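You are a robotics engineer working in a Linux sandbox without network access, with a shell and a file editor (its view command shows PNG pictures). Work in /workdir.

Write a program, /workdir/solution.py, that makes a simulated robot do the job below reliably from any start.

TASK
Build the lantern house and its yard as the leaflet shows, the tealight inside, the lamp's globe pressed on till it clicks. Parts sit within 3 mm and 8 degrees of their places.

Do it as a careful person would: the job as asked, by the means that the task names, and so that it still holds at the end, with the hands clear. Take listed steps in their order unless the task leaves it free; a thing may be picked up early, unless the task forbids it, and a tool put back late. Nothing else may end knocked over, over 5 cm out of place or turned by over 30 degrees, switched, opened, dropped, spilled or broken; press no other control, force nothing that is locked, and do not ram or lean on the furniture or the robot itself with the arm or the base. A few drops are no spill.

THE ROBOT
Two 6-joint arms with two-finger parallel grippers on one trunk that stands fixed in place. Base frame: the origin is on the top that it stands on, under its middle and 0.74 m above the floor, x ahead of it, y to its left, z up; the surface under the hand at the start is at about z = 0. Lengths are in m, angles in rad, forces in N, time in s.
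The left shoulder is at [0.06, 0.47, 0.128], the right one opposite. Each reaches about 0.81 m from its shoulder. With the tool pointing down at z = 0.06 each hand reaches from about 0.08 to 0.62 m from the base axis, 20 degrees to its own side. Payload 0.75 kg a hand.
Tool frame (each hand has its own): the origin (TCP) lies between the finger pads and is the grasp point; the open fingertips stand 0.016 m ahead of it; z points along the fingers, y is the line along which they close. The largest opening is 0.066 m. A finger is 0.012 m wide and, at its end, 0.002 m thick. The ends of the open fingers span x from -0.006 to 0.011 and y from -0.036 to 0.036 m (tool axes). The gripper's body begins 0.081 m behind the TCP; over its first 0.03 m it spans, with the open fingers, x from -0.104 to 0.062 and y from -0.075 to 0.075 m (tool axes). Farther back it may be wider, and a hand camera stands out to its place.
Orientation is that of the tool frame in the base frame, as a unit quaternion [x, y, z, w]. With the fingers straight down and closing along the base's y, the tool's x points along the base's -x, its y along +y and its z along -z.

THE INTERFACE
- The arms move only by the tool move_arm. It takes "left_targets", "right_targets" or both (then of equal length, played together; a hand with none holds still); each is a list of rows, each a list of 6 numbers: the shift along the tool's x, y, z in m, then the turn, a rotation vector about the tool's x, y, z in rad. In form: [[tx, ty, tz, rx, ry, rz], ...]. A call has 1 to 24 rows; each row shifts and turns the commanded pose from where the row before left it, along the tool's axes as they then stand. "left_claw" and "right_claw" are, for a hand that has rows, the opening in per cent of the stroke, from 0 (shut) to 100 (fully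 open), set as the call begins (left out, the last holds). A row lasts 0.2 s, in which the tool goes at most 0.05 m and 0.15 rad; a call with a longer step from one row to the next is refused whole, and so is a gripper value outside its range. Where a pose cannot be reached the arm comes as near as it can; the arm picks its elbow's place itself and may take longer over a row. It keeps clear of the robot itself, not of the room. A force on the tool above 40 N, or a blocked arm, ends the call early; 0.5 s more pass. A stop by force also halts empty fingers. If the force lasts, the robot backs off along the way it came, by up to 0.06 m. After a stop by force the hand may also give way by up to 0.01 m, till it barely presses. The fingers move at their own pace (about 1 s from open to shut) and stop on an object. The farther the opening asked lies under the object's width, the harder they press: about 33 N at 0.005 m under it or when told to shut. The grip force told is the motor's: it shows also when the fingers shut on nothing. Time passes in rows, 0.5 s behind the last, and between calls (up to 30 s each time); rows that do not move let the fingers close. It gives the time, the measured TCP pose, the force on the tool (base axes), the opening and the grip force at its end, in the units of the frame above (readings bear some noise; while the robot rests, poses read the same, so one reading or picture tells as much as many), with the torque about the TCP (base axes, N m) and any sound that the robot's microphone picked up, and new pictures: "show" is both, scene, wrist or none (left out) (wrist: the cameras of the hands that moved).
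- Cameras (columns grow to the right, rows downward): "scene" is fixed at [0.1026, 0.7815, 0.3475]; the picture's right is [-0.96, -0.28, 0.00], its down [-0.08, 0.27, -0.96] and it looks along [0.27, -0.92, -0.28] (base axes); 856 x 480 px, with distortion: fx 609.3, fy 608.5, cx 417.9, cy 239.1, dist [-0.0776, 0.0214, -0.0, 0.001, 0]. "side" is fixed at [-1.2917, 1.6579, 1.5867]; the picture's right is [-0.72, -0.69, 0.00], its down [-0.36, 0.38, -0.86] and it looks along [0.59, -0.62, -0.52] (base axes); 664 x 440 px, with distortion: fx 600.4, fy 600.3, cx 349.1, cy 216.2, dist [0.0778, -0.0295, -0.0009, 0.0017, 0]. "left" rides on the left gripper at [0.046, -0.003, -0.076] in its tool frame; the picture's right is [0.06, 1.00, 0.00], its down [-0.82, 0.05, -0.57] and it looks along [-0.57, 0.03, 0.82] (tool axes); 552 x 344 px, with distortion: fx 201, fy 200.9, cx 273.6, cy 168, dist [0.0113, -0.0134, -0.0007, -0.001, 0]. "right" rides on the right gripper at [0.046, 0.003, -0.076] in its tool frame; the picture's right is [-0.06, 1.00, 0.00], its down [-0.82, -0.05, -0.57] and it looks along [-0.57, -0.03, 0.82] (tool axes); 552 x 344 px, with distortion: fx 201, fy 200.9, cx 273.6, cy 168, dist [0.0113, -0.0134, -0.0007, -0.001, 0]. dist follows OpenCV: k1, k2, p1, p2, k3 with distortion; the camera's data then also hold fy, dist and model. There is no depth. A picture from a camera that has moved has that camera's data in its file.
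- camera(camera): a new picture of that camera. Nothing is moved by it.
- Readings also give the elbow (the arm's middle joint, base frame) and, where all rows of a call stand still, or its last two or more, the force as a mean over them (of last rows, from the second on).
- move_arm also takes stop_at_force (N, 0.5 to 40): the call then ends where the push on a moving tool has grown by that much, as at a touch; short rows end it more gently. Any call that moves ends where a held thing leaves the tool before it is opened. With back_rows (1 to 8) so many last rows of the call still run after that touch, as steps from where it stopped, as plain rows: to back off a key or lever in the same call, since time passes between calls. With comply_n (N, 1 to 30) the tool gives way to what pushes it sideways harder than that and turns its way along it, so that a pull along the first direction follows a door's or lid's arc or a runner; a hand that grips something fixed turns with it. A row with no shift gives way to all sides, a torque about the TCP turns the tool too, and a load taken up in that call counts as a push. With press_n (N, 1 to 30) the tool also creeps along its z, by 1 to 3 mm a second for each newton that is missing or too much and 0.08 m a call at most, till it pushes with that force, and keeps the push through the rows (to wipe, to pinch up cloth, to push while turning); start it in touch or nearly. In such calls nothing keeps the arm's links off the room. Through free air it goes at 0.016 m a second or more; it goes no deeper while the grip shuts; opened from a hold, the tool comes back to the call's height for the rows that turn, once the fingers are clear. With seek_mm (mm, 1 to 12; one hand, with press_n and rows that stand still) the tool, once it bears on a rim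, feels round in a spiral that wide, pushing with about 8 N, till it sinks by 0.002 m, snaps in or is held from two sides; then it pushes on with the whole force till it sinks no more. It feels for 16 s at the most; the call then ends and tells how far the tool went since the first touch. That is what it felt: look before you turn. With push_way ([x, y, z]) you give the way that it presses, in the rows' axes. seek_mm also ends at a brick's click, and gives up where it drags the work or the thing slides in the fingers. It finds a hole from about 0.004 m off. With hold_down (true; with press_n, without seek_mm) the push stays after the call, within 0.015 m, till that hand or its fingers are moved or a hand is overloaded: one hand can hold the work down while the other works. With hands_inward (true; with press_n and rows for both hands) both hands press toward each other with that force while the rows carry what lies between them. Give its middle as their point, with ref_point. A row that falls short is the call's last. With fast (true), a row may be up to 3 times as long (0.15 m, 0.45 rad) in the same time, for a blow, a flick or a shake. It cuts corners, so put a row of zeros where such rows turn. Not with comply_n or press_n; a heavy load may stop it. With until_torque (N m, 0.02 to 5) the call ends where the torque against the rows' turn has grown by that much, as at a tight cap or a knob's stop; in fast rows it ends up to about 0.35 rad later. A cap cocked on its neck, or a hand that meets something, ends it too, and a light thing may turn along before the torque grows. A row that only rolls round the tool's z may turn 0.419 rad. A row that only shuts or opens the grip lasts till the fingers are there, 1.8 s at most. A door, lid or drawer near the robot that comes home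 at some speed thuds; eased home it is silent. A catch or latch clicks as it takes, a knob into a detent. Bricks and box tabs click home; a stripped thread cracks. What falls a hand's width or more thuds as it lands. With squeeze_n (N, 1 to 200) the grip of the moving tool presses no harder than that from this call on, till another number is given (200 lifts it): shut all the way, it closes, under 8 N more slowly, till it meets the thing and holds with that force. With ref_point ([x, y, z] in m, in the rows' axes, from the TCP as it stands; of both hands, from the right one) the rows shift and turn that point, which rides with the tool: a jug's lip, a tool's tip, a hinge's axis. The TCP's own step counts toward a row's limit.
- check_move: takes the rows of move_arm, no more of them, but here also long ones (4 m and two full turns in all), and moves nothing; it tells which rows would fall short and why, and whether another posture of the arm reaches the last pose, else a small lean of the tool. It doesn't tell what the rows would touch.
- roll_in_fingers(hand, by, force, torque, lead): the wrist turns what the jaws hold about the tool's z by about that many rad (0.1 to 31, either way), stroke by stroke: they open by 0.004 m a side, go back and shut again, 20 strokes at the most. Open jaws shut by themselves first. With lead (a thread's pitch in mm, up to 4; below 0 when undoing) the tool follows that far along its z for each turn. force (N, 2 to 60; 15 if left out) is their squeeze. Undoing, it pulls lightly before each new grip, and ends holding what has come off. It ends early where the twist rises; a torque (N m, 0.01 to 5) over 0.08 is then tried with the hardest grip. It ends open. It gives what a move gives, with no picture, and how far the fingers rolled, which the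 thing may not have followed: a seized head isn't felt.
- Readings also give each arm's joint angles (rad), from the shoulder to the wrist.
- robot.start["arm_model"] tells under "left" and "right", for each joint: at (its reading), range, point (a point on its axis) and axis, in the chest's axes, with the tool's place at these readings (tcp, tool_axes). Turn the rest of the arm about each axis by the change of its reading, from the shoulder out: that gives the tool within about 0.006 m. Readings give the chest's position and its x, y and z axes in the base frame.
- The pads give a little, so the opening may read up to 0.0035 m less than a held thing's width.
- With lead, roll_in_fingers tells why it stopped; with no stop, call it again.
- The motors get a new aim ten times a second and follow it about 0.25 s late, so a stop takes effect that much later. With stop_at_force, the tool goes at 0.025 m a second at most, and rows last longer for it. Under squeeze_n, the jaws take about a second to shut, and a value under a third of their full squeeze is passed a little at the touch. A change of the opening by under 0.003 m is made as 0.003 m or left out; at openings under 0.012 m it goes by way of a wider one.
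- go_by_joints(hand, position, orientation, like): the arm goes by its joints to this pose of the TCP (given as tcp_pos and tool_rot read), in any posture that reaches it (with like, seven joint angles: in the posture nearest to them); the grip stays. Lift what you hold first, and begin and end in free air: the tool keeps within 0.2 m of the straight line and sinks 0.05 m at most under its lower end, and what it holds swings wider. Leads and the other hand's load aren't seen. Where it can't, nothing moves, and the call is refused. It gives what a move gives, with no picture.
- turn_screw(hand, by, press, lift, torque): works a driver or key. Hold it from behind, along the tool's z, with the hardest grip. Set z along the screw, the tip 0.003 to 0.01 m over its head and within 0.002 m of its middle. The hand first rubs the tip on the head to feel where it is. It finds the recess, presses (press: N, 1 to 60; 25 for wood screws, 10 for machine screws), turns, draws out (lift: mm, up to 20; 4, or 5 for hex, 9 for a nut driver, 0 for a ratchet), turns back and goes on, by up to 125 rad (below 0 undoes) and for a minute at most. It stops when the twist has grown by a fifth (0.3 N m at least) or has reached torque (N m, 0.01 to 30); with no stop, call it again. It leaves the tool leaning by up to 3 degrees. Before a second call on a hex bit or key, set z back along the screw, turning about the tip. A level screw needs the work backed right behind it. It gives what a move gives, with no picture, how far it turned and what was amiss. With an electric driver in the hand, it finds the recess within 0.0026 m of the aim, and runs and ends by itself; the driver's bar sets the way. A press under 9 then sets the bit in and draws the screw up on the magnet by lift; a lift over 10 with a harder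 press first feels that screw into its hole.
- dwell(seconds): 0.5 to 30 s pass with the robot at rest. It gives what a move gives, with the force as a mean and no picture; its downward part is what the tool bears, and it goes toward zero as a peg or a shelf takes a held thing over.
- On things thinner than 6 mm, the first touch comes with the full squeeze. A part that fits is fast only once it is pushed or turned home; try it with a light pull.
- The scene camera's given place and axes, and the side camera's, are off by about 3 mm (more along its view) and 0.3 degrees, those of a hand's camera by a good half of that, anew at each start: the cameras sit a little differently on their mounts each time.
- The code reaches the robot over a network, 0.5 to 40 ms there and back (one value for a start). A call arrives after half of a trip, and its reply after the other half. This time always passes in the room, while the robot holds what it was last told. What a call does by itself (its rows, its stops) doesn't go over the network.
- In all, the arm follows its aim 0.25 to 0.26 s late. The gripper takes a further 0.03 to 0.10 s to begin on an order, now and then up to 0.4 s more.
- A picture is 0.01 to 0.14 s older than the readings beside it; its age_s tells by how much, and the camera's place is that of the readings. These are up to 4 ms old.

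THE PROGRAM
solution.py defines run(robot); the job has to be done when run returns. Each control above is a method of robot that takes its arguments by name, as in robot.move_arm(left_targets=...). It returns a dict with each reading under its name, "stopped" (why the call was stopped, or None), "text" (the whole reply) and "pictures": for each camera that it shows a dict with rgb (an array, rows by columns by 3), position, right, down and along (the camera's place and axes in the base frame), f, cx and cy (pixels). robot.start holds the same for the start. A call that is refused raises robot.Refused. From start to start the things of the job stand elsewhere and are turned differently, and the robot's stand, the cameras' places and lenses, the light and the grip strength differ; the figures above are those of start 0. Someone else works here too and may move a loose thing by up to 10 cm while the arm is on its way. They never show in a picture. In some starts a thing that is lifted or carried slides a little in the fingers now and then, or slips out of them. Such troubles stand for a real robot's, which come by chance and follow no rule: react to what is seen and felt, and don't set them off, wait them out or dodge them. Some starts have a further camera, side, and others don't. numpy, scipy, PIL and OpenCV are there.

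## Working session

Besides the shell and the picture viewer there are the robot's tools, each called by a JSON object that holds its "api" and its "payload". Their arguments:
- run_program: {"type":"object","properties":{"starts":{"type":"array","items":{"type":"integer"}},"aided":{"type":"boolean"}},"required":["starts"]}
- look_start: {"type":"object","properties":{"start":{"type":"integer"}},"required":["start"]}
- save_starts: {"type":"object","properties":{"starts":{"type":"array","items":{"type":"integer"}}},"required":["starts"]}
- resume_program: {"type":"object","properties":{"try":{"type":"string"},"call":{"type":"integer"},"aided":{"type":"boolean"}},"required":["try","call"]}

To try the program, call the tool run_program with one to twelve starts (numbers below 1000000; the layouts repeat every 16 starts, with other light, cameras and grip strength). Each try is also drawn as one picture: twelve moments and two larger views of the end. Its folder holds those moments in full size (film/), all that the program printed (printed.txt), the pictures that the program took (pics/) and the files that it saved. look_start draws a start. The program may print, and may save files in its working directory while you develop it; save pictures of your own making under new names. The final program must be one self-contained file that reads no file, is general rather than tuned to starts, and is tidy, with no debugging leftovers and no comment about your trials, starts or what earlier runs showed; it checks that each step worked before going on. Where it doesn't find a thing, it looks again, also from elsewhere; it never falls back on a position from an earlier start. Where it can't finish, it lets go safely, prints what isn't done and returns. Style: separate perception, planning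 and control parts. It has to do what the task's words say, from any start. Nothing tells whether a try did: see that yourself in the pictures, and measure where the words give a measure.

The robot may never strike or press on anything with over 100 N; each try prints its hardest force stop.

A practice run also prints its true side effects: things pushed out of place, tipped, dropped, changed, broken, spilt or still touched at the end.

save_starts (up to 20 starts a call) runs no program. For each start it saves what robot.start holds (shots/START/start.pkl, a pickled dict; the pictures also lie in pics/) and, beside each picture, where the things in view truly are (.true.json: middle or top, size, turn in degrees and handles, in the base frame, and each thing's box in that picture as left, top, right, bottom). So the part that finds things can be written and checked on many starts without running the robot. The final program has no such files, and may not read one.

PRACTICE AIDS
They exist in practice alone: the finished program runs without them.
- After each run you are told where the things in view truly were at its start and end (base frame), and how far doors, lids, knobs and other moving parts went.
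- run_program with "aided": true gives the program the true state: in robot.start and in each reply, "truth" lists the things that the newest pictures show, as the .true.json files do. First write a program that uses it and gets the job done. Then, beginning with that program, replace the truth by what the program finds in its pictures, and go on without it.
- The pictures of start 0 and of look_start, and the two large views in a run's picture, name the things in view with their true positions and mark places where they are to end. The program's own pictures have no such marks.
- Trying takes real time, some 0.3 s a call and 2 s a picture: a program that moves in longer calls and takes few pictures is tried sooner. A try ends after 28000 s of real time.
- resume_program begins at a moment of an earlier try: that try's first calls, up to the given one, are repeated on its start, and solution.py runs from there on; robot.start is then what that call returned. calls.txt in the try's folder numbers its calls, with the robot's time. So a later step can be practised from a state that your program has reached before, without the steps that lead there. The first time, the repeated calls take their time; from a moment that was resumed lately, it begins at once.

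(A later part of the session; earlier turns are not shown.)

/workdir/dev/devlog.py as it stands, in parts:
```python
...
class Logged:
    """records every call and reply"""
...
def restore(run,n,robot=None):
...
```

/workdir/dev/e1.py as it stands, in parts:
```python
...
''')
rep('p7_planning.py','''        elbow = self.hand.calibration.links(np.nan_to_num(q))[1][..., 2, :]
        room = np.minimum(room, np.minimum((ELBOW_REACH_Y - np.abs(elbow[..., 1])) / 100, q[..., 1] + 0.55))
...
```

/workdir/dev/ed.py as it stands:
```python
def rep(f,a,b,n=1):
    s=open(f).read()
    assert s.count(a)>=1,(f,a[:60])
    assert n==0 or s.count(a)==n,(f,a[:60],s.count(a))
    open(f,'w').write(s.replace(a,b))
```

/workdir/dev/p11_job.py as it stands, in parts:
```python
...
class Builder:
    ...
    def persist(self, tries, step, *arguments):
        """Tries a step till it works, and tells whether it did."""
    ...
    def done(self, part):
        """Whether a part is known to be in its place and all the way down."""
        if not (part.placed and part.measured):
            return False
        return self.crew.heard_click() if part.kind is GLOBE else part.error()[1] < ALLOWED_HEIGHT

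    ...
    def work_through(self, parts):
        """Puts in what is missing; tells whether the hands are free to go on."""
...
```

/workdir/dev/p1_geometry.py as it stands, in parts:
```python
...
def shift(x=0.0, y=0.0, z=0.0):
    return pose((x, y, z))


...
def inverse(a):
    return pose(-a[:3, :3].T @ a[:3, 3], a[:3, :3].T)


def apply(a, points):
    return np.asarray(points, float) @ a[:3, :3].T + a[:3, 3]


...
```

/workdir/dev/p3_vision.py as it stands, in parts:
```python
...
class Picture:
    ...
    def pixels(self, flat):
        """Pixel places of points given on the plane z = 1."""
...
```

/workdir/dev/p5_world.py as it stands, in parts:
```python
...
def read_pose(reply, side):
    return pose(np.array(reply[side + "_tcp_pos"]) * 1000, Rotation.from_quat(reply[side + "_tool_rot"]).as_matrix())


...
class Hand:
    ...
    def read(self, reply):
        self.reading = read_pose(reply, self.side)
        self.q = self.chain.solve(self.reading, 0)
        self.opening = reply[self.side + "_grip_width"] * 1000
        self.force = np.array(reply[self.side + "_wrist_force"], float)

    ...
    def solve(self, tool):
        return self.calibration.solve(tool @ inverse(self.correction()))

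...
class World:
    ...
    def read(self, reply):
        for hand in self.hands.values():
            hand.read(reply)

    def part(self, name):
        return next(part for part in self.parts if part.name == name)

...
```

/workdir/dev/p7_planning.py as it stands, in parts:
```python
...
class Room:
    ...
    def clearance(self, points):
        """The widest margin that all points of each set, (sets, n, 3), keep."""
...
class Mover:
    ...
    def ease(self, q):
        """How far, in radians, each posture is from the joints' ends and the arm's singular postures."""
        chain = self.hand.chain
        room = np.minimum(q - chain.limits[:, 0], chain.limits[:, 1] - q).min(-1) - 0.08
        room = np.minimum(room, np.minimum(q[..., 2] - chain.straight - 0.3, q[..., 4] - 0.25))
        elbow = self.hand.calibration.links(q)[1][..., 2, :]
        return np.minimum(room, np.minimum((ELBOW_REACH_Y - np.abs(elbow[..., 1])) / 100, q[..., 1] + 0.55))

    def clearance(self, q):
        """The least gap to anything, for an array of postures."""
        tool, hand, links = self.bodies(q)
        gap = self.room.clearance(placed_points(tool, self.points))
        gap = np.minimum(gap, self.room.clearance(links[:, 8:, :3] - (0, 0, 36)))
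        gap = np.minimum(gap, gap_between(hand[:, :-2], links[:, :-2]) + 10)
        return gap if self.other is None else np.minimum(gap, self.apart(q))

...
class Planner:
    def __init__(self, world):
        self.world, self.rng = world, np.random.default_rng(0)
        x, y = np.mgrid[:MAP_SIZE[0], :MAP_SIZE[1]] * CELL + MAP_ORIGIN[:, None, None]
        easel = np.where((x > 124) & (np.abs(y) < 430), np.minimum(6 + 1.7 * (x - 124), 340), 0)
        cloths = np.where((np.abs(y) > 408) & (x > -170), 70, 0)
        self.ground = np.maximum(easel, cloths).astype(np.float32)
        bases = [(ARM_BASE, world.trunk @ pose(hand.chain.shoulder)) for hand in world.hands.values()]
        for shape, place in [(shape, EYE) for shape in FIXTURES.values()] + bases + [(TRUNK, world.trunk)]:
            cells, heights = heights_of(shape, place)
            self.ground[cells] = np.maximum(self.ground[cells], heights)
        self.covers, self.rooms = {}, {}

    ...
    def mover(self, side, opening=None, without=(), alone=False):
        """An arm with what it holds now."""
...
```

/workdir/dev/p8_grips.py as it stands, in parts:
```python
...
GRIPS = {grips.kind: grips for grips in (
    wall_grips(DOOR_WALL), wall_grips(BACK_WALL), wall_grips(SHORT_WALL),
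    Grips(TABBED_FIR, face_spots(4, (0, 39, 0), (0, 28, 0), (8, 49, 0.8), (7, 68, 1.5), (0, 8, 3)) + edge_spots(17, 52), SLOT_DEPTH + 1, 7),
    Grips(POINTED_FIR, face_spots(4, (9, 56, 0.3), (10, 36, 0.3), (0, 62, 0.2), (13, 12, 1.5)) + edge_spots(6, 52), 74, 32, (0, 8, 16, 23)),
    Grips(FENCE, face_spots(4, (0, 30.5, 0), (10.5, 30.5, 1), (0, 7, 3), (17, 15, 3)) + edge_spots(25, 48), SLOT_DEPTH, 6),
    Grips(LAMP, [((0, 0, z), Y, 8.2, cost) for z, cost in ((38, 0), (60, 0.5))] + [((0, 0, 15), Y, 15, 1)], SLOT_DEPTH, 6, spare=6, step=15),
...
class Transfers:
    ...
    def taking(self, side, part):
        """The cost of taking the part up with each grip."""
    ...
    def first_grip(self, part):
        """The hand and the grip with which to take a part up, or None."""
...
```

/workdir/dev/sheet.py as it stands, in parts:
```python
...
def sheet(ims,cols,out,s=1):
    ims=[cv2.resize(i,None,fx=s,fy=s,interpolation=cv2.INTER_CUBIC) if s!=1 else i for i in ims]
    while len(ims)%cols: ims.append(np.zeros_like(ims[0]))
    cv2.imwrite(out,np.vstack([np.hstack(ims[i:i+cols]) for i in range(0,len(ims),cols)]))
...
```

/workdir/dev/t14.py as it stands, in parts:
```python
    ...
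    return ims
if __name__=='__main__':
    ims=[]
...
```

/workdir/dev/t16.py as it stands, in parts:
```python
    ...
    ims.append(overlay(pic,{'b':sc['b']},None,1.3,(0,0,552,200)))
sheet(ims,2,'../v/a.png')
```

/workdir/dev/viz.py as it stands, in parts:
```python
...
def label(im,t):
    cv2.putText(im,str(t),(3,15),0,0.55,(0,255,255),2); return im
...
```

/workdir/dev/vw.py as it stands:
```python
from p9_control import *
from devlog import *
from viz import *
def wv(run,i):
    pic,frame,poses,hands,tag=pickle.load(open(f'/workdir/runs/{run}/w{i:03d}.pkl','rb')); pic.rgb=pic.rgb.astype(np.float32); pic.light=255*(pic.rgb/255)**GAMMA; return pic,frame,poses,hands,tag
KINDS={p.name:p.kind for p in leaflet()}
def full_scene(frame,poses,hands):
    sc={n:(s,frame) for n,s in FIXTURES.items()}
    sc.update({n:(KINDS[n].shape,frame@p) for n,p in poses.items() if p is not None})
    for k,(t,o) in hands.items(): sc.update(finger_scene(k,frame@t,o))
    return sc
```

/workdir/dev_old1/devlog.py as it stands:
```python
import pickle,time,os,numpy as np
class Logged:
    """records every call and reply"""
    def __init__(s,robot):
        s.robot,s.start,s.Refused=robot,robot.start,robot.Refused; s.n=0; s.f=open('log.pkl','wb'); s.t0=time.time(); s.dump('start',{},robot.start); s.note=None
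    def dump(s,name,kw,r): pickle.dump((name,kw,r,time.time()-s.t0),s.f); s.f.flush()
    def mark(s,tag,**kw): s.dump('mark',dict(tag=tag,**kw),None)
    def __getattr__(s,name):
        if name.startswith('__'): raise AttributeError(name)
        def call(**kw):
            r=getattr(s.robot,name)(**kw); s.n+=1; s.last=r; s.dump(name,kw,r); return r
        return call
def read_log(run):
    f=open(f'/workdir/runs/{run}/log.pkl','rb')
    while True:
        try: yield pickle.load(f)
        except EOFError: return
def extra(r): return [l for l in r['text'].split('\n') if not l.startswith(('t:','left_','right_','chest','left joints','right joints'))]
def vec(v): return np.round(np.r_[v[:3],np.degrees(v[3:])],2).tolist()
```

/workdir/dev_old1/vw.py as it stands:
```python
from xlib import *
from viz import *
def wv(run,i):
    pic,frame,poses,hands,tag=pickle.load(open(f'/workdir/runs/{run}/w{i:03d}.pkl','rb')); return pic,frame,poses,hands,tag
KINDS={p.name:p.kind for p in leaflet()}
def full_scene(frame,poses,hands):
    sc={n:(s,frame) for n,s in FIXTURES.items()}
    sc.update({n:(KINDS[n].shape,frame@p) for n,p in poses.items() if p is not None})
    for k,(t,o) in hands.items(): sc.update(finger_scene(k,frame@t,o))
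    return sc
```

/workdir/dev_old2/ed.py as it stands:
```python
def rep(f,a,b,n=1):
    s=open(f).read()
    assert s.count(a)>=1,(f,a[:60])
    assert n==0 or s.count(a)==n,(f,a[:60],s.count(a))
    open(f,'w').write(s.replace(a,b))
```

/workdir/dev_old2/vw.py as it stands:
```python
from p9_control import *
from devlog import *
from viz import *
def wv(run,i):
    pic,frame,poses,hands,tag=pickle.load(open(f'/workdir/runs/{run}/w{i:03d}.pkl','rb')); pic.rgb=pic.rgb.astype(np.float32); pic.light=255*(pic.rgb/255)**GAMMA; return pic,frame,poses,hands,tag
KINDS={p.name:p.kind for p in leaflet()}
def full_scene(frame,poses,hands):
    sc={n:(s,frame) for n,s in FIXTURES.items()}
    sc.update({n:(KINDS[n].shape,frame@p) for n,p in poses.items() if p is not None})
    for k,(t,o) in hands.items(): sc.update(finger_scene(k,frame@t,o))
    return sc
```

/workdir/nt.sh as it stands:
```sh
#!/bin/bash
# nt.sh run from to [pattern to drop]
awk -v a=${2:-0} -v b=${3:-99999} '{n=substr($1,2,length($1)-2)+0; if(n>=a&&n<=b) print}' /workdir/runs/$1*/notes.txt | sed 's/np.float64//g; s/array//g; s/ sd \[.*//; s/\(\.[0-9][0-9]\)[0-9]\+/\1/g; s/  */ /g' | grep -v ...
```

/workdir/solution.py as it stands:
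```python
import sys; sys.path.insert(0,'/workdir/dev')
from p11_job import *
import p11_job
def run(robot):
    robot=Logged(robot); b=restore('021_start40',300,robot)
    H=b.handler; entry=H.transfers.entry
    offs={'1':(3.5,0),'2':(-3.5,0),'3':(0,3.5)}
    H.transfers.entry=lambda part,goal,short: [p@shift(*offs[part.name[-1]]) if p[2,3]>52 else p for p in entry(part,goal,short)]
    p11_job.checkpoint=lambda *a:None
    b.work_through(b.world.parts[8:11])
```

```bash
cd /workdir; ./nt.sh 023_start40 300 520 'miss|view' | cut -c1-130
```

```text
[300] plan pointed fir half 1 right 5.64 direct 5.64 [ 0. 0. 62.] [-0.92 0. -0.38]
[303] fit pointed fir half 1 m 0.84 n 102 [0.23, -0.59, 0.12, -0.09, -0.12, -0.03]
[308] closed pointed fir half 1 3.20 4
[314] fit pointed fir half 1 m 0.93 n 414 [1.21, 1.07, -0.42, 0.18, -0.03, -0.56]
[314] fit tabbed fir half 1 m 0.77 n 92 [0.08, -2.07, -0.01, -2.95, 0.16, 2.83]
[321] lower 94.96 [ 0.2 -0.56 0.19]
[322] lower 87.14 [ 0.24 -0.7 0.26]
[323] lower 79.31 [ 0.35 -1.14 -0.37]
[324] lower 71.49 [ 0.4 -0.67 -0.25]
[325] lower 63.67 [ 0.43 -0.79 -0.25]
[326] lower 55.84 [ 0.2 -0.11 0.08]
[327] lower 48.18 [-0.49 0.65 2.34]
[329] fit pointed fir half 1 m 0.86 n 139 [-0.36, -0.48, 0.22, 0.14, 0.37, 0.01]
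[329] set pointed fir half 1 23 [-0.63, -1.09, 25.26, 0.56, 0.16, -0.1]
[333] fit pointed fir half 1 m 0.82 n 78 [1.53, 0.33, -0.98, 0.37, -2.3, -0.56]
[333] RESULT pointed fir half 1 [0.66 0.88 2.18]
[333] plan pointed fir half 2 right 3.12 direct 3.12 [ 0. 0. 62.] [-0.26 0. -0.97]
[336] fit pointed fir half 2 m 0.99 n 99 [1.49, 0.71, 0.09, 0.15, -0.91, 0.2]
[341] closed pointed fir half 2 3.20 4
[347] fit pointed fir half 2 m 0.99 n 265 [-0.7, -0.58, 0.34, -0.07, 0.89, 0.15]
[347] fit tabbed fir half 2 m 0.62 n 60 [0.08, 0.07, 0.11, -0.28, -0.06, -0.07]
[351] lower 94.92 [ 0.12 -1.03 0.2 ]
[352] lower 87.09 [ 0.97 -0.55 2.08]
[353] lower 79.25 [ 0.43 -1.29 0.48]
[354] lower 71.42 [ 0.24 -1.01 -1.5 ]
[355] lower 63.59 [ 0.88 -0.82 -0.17]
[356] lower 55.75 [2.11 1.78 4.12]
[357] peck 0 0 3.50 [-1.13 -0.14 4.41]
[358] peck 0 0 -6 [ 1.95 1.77 -0.19]
[359] peck 2.50 0 3.50 [-2.61 -0.04 4.96]
[360] peck 2.50 0 -6 [-2.91 1.05 -5.95]
[361] lower 47.93 [-0.39 0.34 -0.72]
[363] fit pointed fir half 2 m 0.90 n 121 [-0.24, 0.41, 0.14, -0.03, -0.58, -0.98]
[363] set pointed fir half 2 23 [1.33, -0.2, 21.37, 0.34, -0.52, -1.0]
[367] fit pointed fir half 2 m 0.85 n 86 [-0.25, 0.03, 0.43, 0.06, 0.0, 0.01]
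[367] RESULT pointed fir half 2 [0.35 0.36 0.15]
[367] plan pointed fir half 3 right 2.98 direct 2.98 [ 0. -0. 62.] [ 0.26 -0. -0.97]
[371] fit pointed fir half 3 m 0.90 n 57 [-0.81, -0.46, 0.03, -0.8, 0.76, 0.48]
[376] closed pointed fir half 3 3.20 4
[383] fit pointed fir half 3 m 0.73 n 224 [0.26, 0.42, -0.34, 0.56, -1.07, -0.63]
[383] fit tabbed fir half 3 m 0.97 n 72 [0.07, -0.13, -0.03, -0.39, 0.06, 0.19]
[392] lower 94.88 [0.46 0.17 0.34]
[393] lower 87.05 [ 0.22 0.12 -0.51]
[394] lower 79.21 [ 0.46 0.07 -0.71]
[395] lower 71.38 [ 0.24 -0.73 0.21]
[396] lower 63.55 [ 0.31 -0.64 0.04]
[397] lower 55.71 [2.98 1.89 5.65]
[398] peck 0 0 3.50 [-0.13 -0.73 3.58]
[399] peck 0 0 -6 [ 2.18 2.04 -0.17]
[400] peck 2.50 0 3.50 [ 0.63 -0.55 4.45]
[401] peck 2.50 0 -6 [ 4.24 2.08 -0.13]
[402] peck -2.50 0 3.50 [-1.44 -1.82 3.97]
[403] peck -2.50 0 -6 [-0.31 1.72 -0.01]
[404] peck 0 2.50 3.50 [-1.32 1.09 2.92]
[405] peck 0 2.50 -6 [ 1.11 5.59 -0.1 ]
[406] peck 0 -2.50 3.50 [-0.81 -1.88 4.76]
[407] peck 0 -2.50 -6 [ 0.33 -3.44 -6.79]
[408] lower 47.88 [-0.37 -0.1 0.82]
[410] fit pointed fir half 3 m 0.79 n 131 [-0.33, -0.26, 0.41, 0.09, -0.16, 0.33]
[410] set pointed fir half 3 23 [-0.69, -0.56, 23.34, -0.27, 0.01, -0.16]
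[414] fit pointed fir half 3 m 0.92 n 96 [-0.19, 0.33, -0.63, 0.03, 0.32, 0.45]
[414] RESULT pointed fir half 3 [0.19 0.75 0.18]
```

```bash
cd /workdir; grep -E "===== (globe|roof|chimney)" runs/021*/notes.txt | sed 's/runs.021_//; s/.notes.txt//'; head -3 runs/021_start46/calls.txt | cut -c1-200; cat > dev/stub.py <<'EOF'
"""stub.py 'run:n:from:to' ... writes a solution.py that resumes from these checkpoints (chosen by the hands' pose)"""
import sys
open('/workdir/solution.py','w').write('''import sys; sys.path.insert(0,'/workdir/dev')
from p11_job import *
CASES=%r
def run(robot):
    robot=Logged(robot)
    for run,n,a,z in CASES:
        b=restore(run,int(n),robot)
        if all(np.abs(read_pose(robot.start,s)-b.world.hands[s].reading).max()<0.6 for s in SIDES): break
    else: raise SystemExit('no case')
    exec(open('/workdir/dev/hook.py').read())
    b.work_through(b.world.parts[int(a):int(z)])
    if int(z)>=18:
        b.persist(2,b.scout.inspect); print('missing',[p.name for p in b.world.parts if not b.done(p)])
''' % [a.split(':') for a in sys.argv[1:]])
EOF
echo > dev/hook.py
```

```text
start35:[527] ===== globe 1441s
start35:[760] ===== roof 2266s
start35:[792] ===== chimney 2362s
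start38:[498] ===== globe 1291s
start38:[571] ===== roof 1446s
start38:[623] ===== chimney 1589s
start42:[585] ===== globe 1573s
start42:[629] ===== roof 1646s
start42:[629] ===== chimney 1646s
start43:[545] ===== globe 1468s
start43:[588] ===== roof 1574s
start43:[588] ===== chimney 1574s
start46:[643] ===== globe 1720s
start46:[827] ===== roof 2421s
start46:[844] ===== chimney 2479s
1 11.6 s move_arm
2 14.7 s move_arm
3 15.4 s move_arm
```

```bash
cd /workdir; python3 dev/stub.py 021_start46:643:15:18 021_start35:527:15:18 021_start38:498:15:18 021_start43:545:15:18 021_start42:585:15:18
```

```text
(no output)
```

{"api": "resume_program", "payload": {"try": "021_start46", "call": 643}}

```text
start 46: the program ran to its end; ended at 1825 s after 168 calls; force stops 0; side effects: none; picture: runs/024_start46/film.png
truly, at the start (base frame, m): battery tealight middle [0.189, -0.287, 0.023], turned 85.0 degrees; door wall middle [0.264, 0.236, 0.041], turned -90.0 degrees; two window wall middle [0.332, 0.236, 0.041], turned -90.0 degrees; short wall middle [0.4, 0.236, 0.041], turned -90.0 degrees; short wall middle [0.468, 0.236, 0.041], turned -90.0 degrees; picket fence middle [0.264, 0.126, 0.031], turned -90.0 degrees; picket fence middle [0.332, 0.126, 0.031], turned -90.0 degrees; picket fence middle [0.4, 0.126, 0.031], turned -90.0 degrees; tabbed fir half middle [0.334, -0.299, 0.052], turned -90.0 degrees; pointed fir half middle [0.334, -0.404, 0.049], turned -90.0 degrees; tabbed fir half middle [0.402, -0.299, 0.052], turned -90.0 degrees; pointed fir half middle [0.402, -0.404, 0.049], turned -90.0 degrees; tabbed fir half middle [0.47, -0.299, 0.052], turned -90.0 degrees; pointed fir half middle [0.47, -0.404, 0.049], turned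 -90.0 degrees; lamp post middle [0.254, -0.344, 0.052], turned -90.0 degrees; snowy roof middle [0.167, 0.002, 0.038], turned 58.0 degrees
truly, at the end (base frame, m): battery tealight middle [0.454, -0.084, 0.043], turned 170.0 degrees; door wall middle [0.422, -0.084, 0.057], turned 90.0 degrees; two window wall middle [0.486, -0.084, 0.057], turned 90.0 degrees; short wall middle [0.454, -0.124, 0.057], turned 0.0 degrees; short wall middle [0.454, -0.044, 0.057], turned 180.0 degrees; picket fence middle [0.352, 0.008, 0.035], turned -90.0 degrees; picket fence middle [0.352, -0.05, 0.035], turned -90.0 degrees; picket fence middle [0.398, 0.032, 0.035], turned -1.0 degrees; tabbed fir half middle [0.467, 0.011, 0.056], turned 90.0 degrees; pointed fir half middle [0.467, 0.011, 0.065], turned 0.0 degrees; tabbed fir half middle [0.467, -0.179, 0.056], turned 90.0 degrees; pointed fir half middle [0.467, -0.179, 0.065], turned -180.0 degrees; tabbed fir half middle [0.382, -0.179, 0.056], turned -90.0 degrees; pointed fir half middle [0.382, -0.178, 0.065], turned 0.0 degrees; lamp post middle [0.364, -0.116, 0.056], turned 16.0 degrees; snowy roof middle [0.454, -0.083, 0.115], turned -91.0 degrees
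Setback: the right arm was stopped: stopped in row 4 (right hand): the held thing left the tool; the commanded pose is now the measured one.
missing []
```

```bash
cd /workdir; ./nt.sh 024_start46 600 920 'miss|view' | cut -c1-130
```

```text
[643] ===== globe 1s
[648] darkness 0.00 0.00
[648] darkness 0.00 0.00
[648] fit globe m 0.93 n 107 [-0.17, 0.14, -0.08, 0.08, 0.34, 0.1]
[648] fit globe m 0.95 n 112 [-0.03, 0.49, 0.09, 0.13, 0.1, 0.19]
[648] find globe ((3.45), 0.93, 107, ([-208.82, -348.92, 18.38]), ([-0., 0., 1.]))
[648] plan globe right 4.63 direct 4.63 [ 0.42 0.42 -2.22] [ 0.18 0.18 -0.97]
[650] fit globe m 1.00 n 50 [-0.06, -0.05, -0.07, -0.09, 0.1, 0.06]
[656] closed globe 19.40 21
[661] fit globe m 0.95 n 55 [0.66, -0.41, -1.9, -0.0, -0.0, -0.0]
[661] darkness 53.63 56.36
[661] fit globe m 0.92 n 58 [0.01, 0.0, -0.21, -0.05, -0.7, -0.18]
[661] hole True 0.92 1.07
[669] fit globe m 0.72 n 47 [0.24, -0.31, -0.39, -0.19, 0.4, 0.07]
[669] fit lamp post m 0.95 n 125 [0.19, 0.25, -0.21, -0.49, 0.31, -0.02]
[677] lower 101.46 [ 0.15 -1.13 -0.27]
[678] lower 100.16 [ 0.48 -1.41 0.13]
[680] fit globe m 0.90 n 62 [0.72, -0.36, -0.09, 0.78, -0.25, 0.04]
[680] set globe 3 [2.02, -1.18, 2.13, 0.46, -0.64, 0.0]
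[684] fit globe m 0.90 n 91 [0.18, 0.47, 1.5, 0.1, 0.06, 0.02]
[684] RESULT globe [0.81 1.56 0.94]
[689] fit globe m 1.00 n 42 [-0.08, 0.24, 0.37, 0.04, 0.03, -0.0]
[697] press 6 [ 1.93 0.82 -1.88]
[698] heard: snap
[698] press 10 [ 1.02 0.15 -3.37]
[703] fit globe m 0.98 n 119 [-0.16, 0.37, -1.89, 0.03, 0.07, 0.0]
[703] RESULT globe [0.41 0.05 1.05]
[703] ===== roof 137s
[708] fit roof m 0.30 n 102 [-1.49, -2.69, 0.86, 1.95, 2.0, 1.91]
[708] fit roof m 0.30 n 100 [-0.83, 1.93, -0.37, -0.48, -1.95, 1.96]
[708] fit roof m 0.30 n 96 [0.08, -0.71, 0.3, 0.21, 0.06, 0.24]
[708] fit roof m 0.02 n 7 [0.81, 0.9, 0.12, 0.29, 0.84, -0.43]
[708] find roof None
[711] fit roof m 0.87 n 150 [-4.75, -0.42, -0.14, 0.39, 0.95, -2.46]
[711] fit roof m 0.88 n 157 [-0.32, 0.17, -0.1, 0.38, 0.14, 0.18]
[711] fit roof m 0.95 n 165 [4.81, 0.41, -0.15, -0.37, -0.86, -2.43]
[711] fit roof m 0.96 n 166 [0.14, -0.13, -0.11, -0.4, -0.19, 0.15]
[711] find roof ((4.52), 0.95, 166, ([-283.67, 172.26, 32.91]), ([-0. , 0.01, 1. ]))
[716] fit roof m 0.68 n 289 [0.39, -4.56, 0.47, 0.74, 1.05, 4.86]
[716] fit roof m 0.66 n 277 [-0.06, 0.1, 0.19, 0.31, 0.65, 0.01]
[716] fit roof m 0.77 n 312 [-0.34, 4.55, 0.48, -0.71, -1.01, 4.84]
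[716] fit roof m 0.75 n 304 [0.04, -0.09, 0.23, -0.3, -0.64, -0.0]
[716] fit roof m 0.77 n 310 [-1.08, -0.28, 0.59, -0.35, -0.79, 0.02]
[716] fit roof m 0.75 n 304 [0.04, -0.1, 0.23, -0.3, -0.64, -0.01]
[716] find roof ((2.11), 0.75, 304, ([-284.61, 171.68, 33.25]), ([-0.01, 0. , 1. ]))
[716] plan roof right 2.50 direct 2.50 [ 0. 0. 45.7] [-0.13 0. -0.99]
[719] fit roof m 1.00 n 242 [0.76, 0.48, 0.15, -0.53, -0.22, -0.2]
[719] fit roof m 0.97 n 236 [-0.01, -0.1, 0.2, -0.62, -0.53, 0.04]
[725] closed roof 12.90 13
[726] stopped in row 4 (right hand): the held thing left the tool; the commanded pose is now the measured one
[726] TROUBLE the right arm was stopped: stopped in row 4 (right hand): the held thing left the tool; the commanded pose is now th
[726] ===== trouble 203s
[732] fit roof m 0.84 n 372 [-4.09, -0.3, 1.04, 0.7, 0.87, -0.61]
[732] fit roof m 0.82 n 362 [0.14, 0.25, 0.59, 0.25, 0.63, -0.12]
[732] fit roof m 0.93 n 411 [4.16, 0.32, 1.14, -0.77, -0.82, -0.59]
[732] fit roof m 0.89 n 398 [-0.2, -0.26, 0.62, -0.27, -0.68, -0.13]
[732] fit roof m 0.92 n 410 [0.23, -0.79, 0.95, -0.17, -0.28, 0.02]
[732] fit roof m 0.90 n 399 [-0.21, -0.27, 0.62, -0.27, -0.68, -0.13]
[732] find roof ((3.10), 0.89, 399, ([-283.74, 171.17, 33.64]), ([-0.01, 0. , 1. ]))
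[732] plan roof right 2.42 direct 2.42 [ 0. 0. 45.7] [-0.13 0. -0.99]
[735] fit roof m 1.00 n 226 [0.51, 0.45, -0.18, -0.54, -0.32, 0.01]
[735] fit roof m 0.95 n 210 [0.04, -0.2, 0.1, -0.41, -0.46, 0.02]
[742] closed roof 12.90 13
[748] fit roof m 0.81 n 279 [0.29, 0.11, 0.41, -0.12, -0.24, 0.11]
[757] lower 85.00 [1.34 0.59 5.83]
[759] wiggled [-0.56 -0.98 0.35]
[760] lower 81.00 [-0.45 0.03 1.25]
[762] fit roof m 0.86 n 305 [-0.22, -0.22, 0.24, 0.93, -0.84, 0.02]
[762] set roof 0 [0.11, 0.23, 0.48, -0.01, 0.2, 0.13]
[766] fit roof m 0.86 n 332 [0.24, -0.13, 0.5, -0.12, 0.43, -0.08]
[766] RESULT roof [0.2 0.5 0.45]
[766] ===== chimney 318s
[771] fit chimney m 0.98 n 192 [-0.1, -0.52, 0.33, -1.45, 0.56, -1.59]
[771] fit chimney m 0.98 n 195 [0.07, 0.1, 0.38, 0.06, 0.11, -0.38]
[771] fit chimney m 0.99 n 199 [0.56, -0.13, 0.51, -0.81, 0.09, -1.87]
[771] fit chimney m 0.98 n 196 [-0.08, 0.14, 0.37, -0.06, 0.09, -0.54]
[771] find chimney ((2.97), 0.98, 195, ([-251.7 , -139.73, 13.65]), ([-0., -0., 1.]))
[771] plan chimney right 1.74 direct 1.74 [ 0. -0. 13.] [ 0.22 -0.13 -0.97]
[773] fit chimney m 1.00 n 86 [-0.15, 0.25, 0.28, 1.03, 1.13, -0.04]
[773] fit chimney m 1.00 n 94 [0.14, -0.14, 0.06, 0.03, 0.05, 0.0]
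[778] closed chimney 15.30 16
[785] fit chimney m 0.89 n 94 [-0.41, -0.43, 0.31, -0.85, -0.85, 0.0]
[785] fit roof m 0.81 n 212 [0.29, 0.29, -0.12, -0.27, -0.86, 0.05]
[794] lower 144.64 [ 1.63 -1.13 3.24]
[796] wiggled [-0.94 0.58 1.11]
[797] lower 139.74 [-0.5 1. 1.81]
[798] lower 134.84 [-0.51 0.87 1.82]
[800] fit chimney m 0.92 n 96 [-0.13, -0.31, -0.28, 0.63, 1.23, 0.05]
[800] set chimney 0 [-0.08, 1.09, 0.47, 1.61, 1.26, -0.0]
[804] fit chimney m 0.90 n 104 [-0.22, 0.71, 0.24, 0.07, -1.11, 0.02]
[804] fit chimney m 0.91 n 104 [-0.09, 0.08, 0.08, 0.02, -0.05, 0.08]
[804] RESULT chimney [0.38 0.81 0.05]
[811] fit wall 1 m 0.91 n 209 [0.21, -0.14, 0.1, 0.27, -0.11, -0.06]
[811] fit wall 2 m 0.00 n 0 [0.0, 0.0, 0.0, 0.0, 0.0, 0.0]
[811] fit wall 3 m 1.00 n 43 [-0.24, 0.22, -0.4, -2.24, 0.01, -0.21]
[811] fit wall 4 m 1.00 n 55 [0.04, -0.02, 0.02, -1.86, -0.53, 0.29]
[811] fit tabbed fir half 1 m 0.94 n 93 [0.22, -0.17, 0.19, -0.07, 0.78, 0.03]
[811] fit tabbed fir half 2 m 0.95 n 120 [0.2, -0.13, 0.11, -0.25, -0.03, 0.59]
[811] fit tabbed fir half 3 m 0.81 n 29 [0.72, 0.85, -1.05, -0.57, 0.86, -0.98]
[811] fit pointed fir half 1 m 0.78 n 18 [-0.03, 0.0, 0.12, -0.02, 0.1, -0.07]
[811] fit pointed fir half 2 m 0.80 n 33 [0.05, -0.21, -0.24, 0.3, 0.19, 0.1]
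[811] fit pointed fir half 3 m 0.88 n 141 [0.0, -0.11, -0.26, -0.08, 0.24, -0.19]
[811] fit fence 1 m 0.89 n 172 [-0.02, -0.02, 0.03, -0.22, -0.05, 0.17]
[811] fit fence 2 m 0.90 n 198 [0.04, -0.01, -0.2, 0.18, -0.18, 0.04]
[811] fit fence 3 m 0.82 n 107 [-0.0, 0.0, 0.06, 0.03, -0.16, 0.34]
[811] fit lamp post m 0.92 n 105 [-0.29, -0.16, 0.07, 0.65, -0.27, 0.02]
[811] fit globe m 0.97 n 90 [-0.18, -0.19, 0.22, -0.02, 0.06, 0.0]
[811] fit roof m 0.85 n 129 [-0.52, -0.33, 0.83, -1.09, -0.52, -1.96]
[811] fit chimney m 0.94 n 50 [-0.09, 0.1, 0.41, 0.04, -0.01, -0.01]
[811] fit chimney m 0.89 n 47 [0.64, 0.21, 0.12, -0.0, 0.02, -0.01]
```

View /workdir/runs/024_start46/film.png

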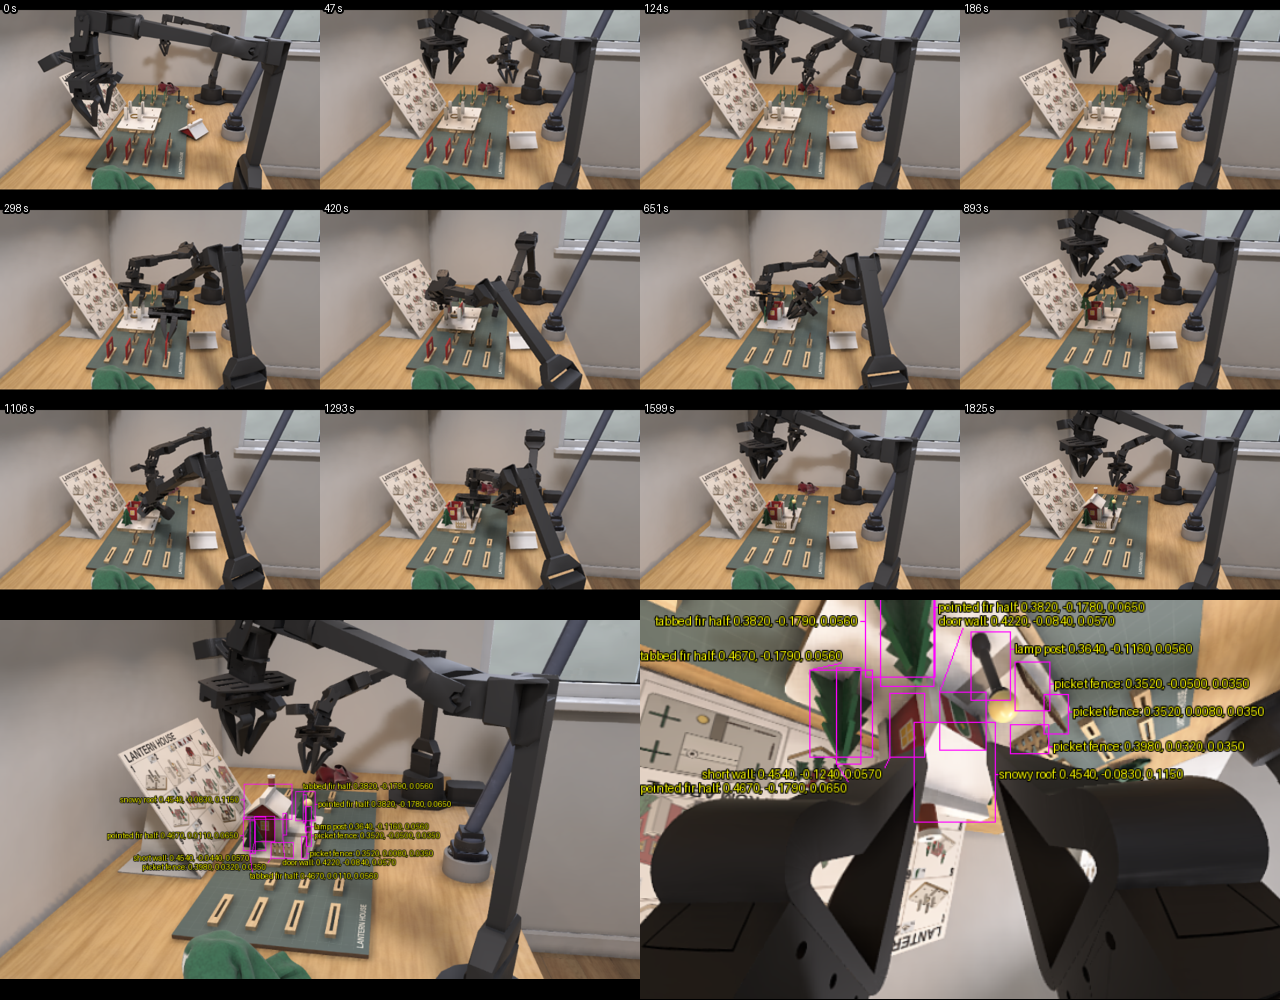

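```bash
cd /workdir/dev; cat > t18.py <<'EOF'
from p11_job import *
from devlog import *
import p8_grips,sys; p8_grips.note=print
for run,n,pos in (('021_start43',545,(-296,-372,8.4)),('021_start38',498,(-190,-420,8.4))):
    b=restore(run,n); g=b.world.part('globe'); print(g.place is not None and g.place[:3,3], b.world.trunk[:3,3], apply(b.world.trunk,b.world.hands['right'].chain.shoulder))
    g.place=shift(*pos); T=b.handler.transfers; t=time.time(); r=T.first_grip(g); print(r,time.time()-t)
    c=T.taking('right',g); print(np.isfinite(c).sum(),c.min())
    if r:
        tool=g.place@GRIPS[GLOBE].tools[r[1]]; h=b.world.hands['right']; q=h.solve(tool); m=b.planner.mover('right',31,[g]); print(q,m.ease(q),m.clearance(q[None]),h.chain.limits.T,tool)
EOF
python3 t18.py
```

```text
[-295.82 -371.55    9.29] [-373.35  -12.21    0.  ] [-311.5  -482.05  128.  ]
plan globe right 4.6257287907515074 direct 4.6257287907515074 [-0.   -1.15 -1.99] [-0.   -0.5  -0.87]
('right', np.int64(1444)) 0.7052009105682373
4 3.6363408237641153
[ 1.52 -0.05  2.56 -0.04  1.13 -0.04] 0.4699026551997126 [0.] [[-3.05 -1.82  0.03 -3.05 -1.83 -3.05]
 [ 3.05  1.22  3.11  3.05  2.2   3.05]] [[  -0.     -1.     -0.   -296.  ]
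 [  -0.87    0.     -0.5  -364.37]
 [   0.5     0.     -0.87   14.62]
 [   0.      0.      0.      1.  ]]
False [-422.42   29.63    0.  ] [-362.27 -440.55  128.1 ]
plan globe left inf direct inf [0. 0. 0.] [ 0.  0. -1.]
None 0.605827808380127
0 inf
```

```bash
cd /workdir/dev; cat > t19.py <<'EOF'
from vw import *
import sys,glob
def top(run,i,xr=(-420,160),yr=(-640,-260),z=0,s=0.9):
    pic,fr,poses,hands,tag=wv(run,i)
    xs=np.arange(*xr,1/s); ys=np.arange(yr[1],yr[0],-1/s); U,V=np.meshgrid(xs,ys); pts=apply(fr,np.stack([U,V,0*U+z],-1))
    fl=np.clip(pts[...,:2]/np.maximum(pts[...,2:],1),-pic.extent,pic.extent)
    im=cv2.remap(pic.rgb,pic.pixels(fl).astype(np.float32),None,cv2.INTER_LINEAR).astype(np.uint8)[...,::-1].copy()
    for x in range(-400,200,100): im[::5,int((x-xr[0])*s)]=(255,255,0); cv2.putText(im,str(x),(int((x-xr[0])*s),im.shape[0]-4),0,.4,(0,255,255))
    for y in range(-600,700,100):
        if yr[0]<y<yr[1]: im[int((yr[1]-y)*s),::5]=(255,255,0); cv2.putText(im,str(y),(0,int((yr[1]-y)*s)),0,.4,(0,255,255))
    return label(im,run[-2:]+':%d eye %s'%(i,inverse(fr)[:3,3].round()))
if __name__=='__main__':
    sheet([top('021_start%d'%k,i) for k,i in ((38,7),(38,4),(43,7),(46,7),(33,7),(36,7))],3,'../v/a.png')
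EOF
python3 t19.py
```

```text
(no output)
```

View /workdir/v/a.png

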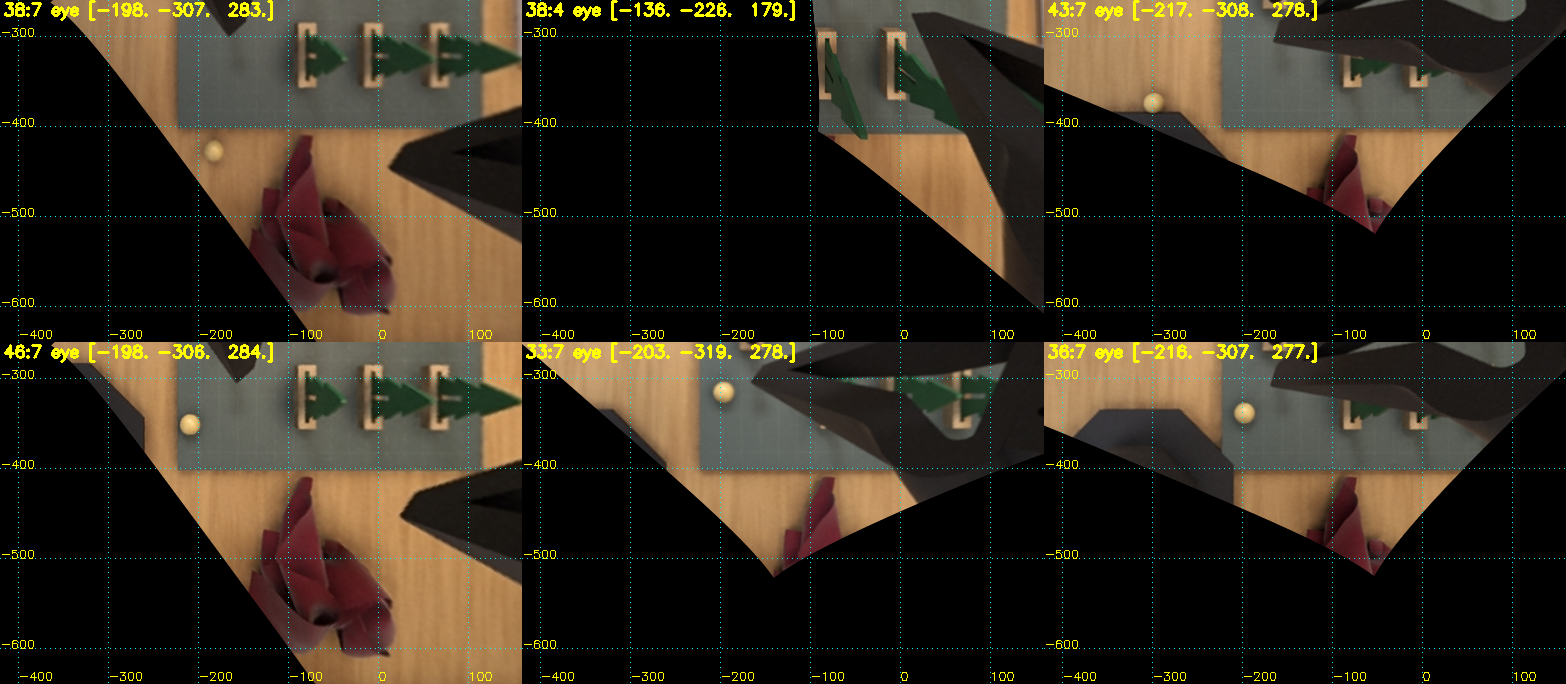

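```bash
cd /workdir/dev; python3 - <<'EOF'
from ed import rep
rep('p7_planning.py','''cloths = np.where((np.abs(y) > 408) & (x > -170), 70, 0)''','''cloths = np.where((y > 408) & (x > -170) | (y < -408) & (x > np.maximum(-165, -112 + 0.6 * (y + 408))), 70, 0)''')
EOF
python3 t18.py | tail -8; cp ../whole.py ../solution.py
```

```text
plan globe right 4.514464841179927 direct 4.514464841179927 [-0.57 -1.   -1.99] [-0.25 -0.43 -0.87]
('right', np.int64(1348)) 0.6511809825897217
164 3.557740367263941
[ 0.48  0.02  2.47 -0.37  1.11 -0.39] 0.5605474660917881 [0.] [[-3.05 -1.82  0.03 -3.05 -1.83 -3.05]
 [ 3.05  1.22  3.11  3.05  2.2   3.05]] [[  -0.43   -0.87   -0.25 -186.18]
 [  -0.75    0.5    -0.43 -413.39]
 [   0.5     0.     -0.87   14.62]
 [   0.      0.      0.      1.  ]]
```

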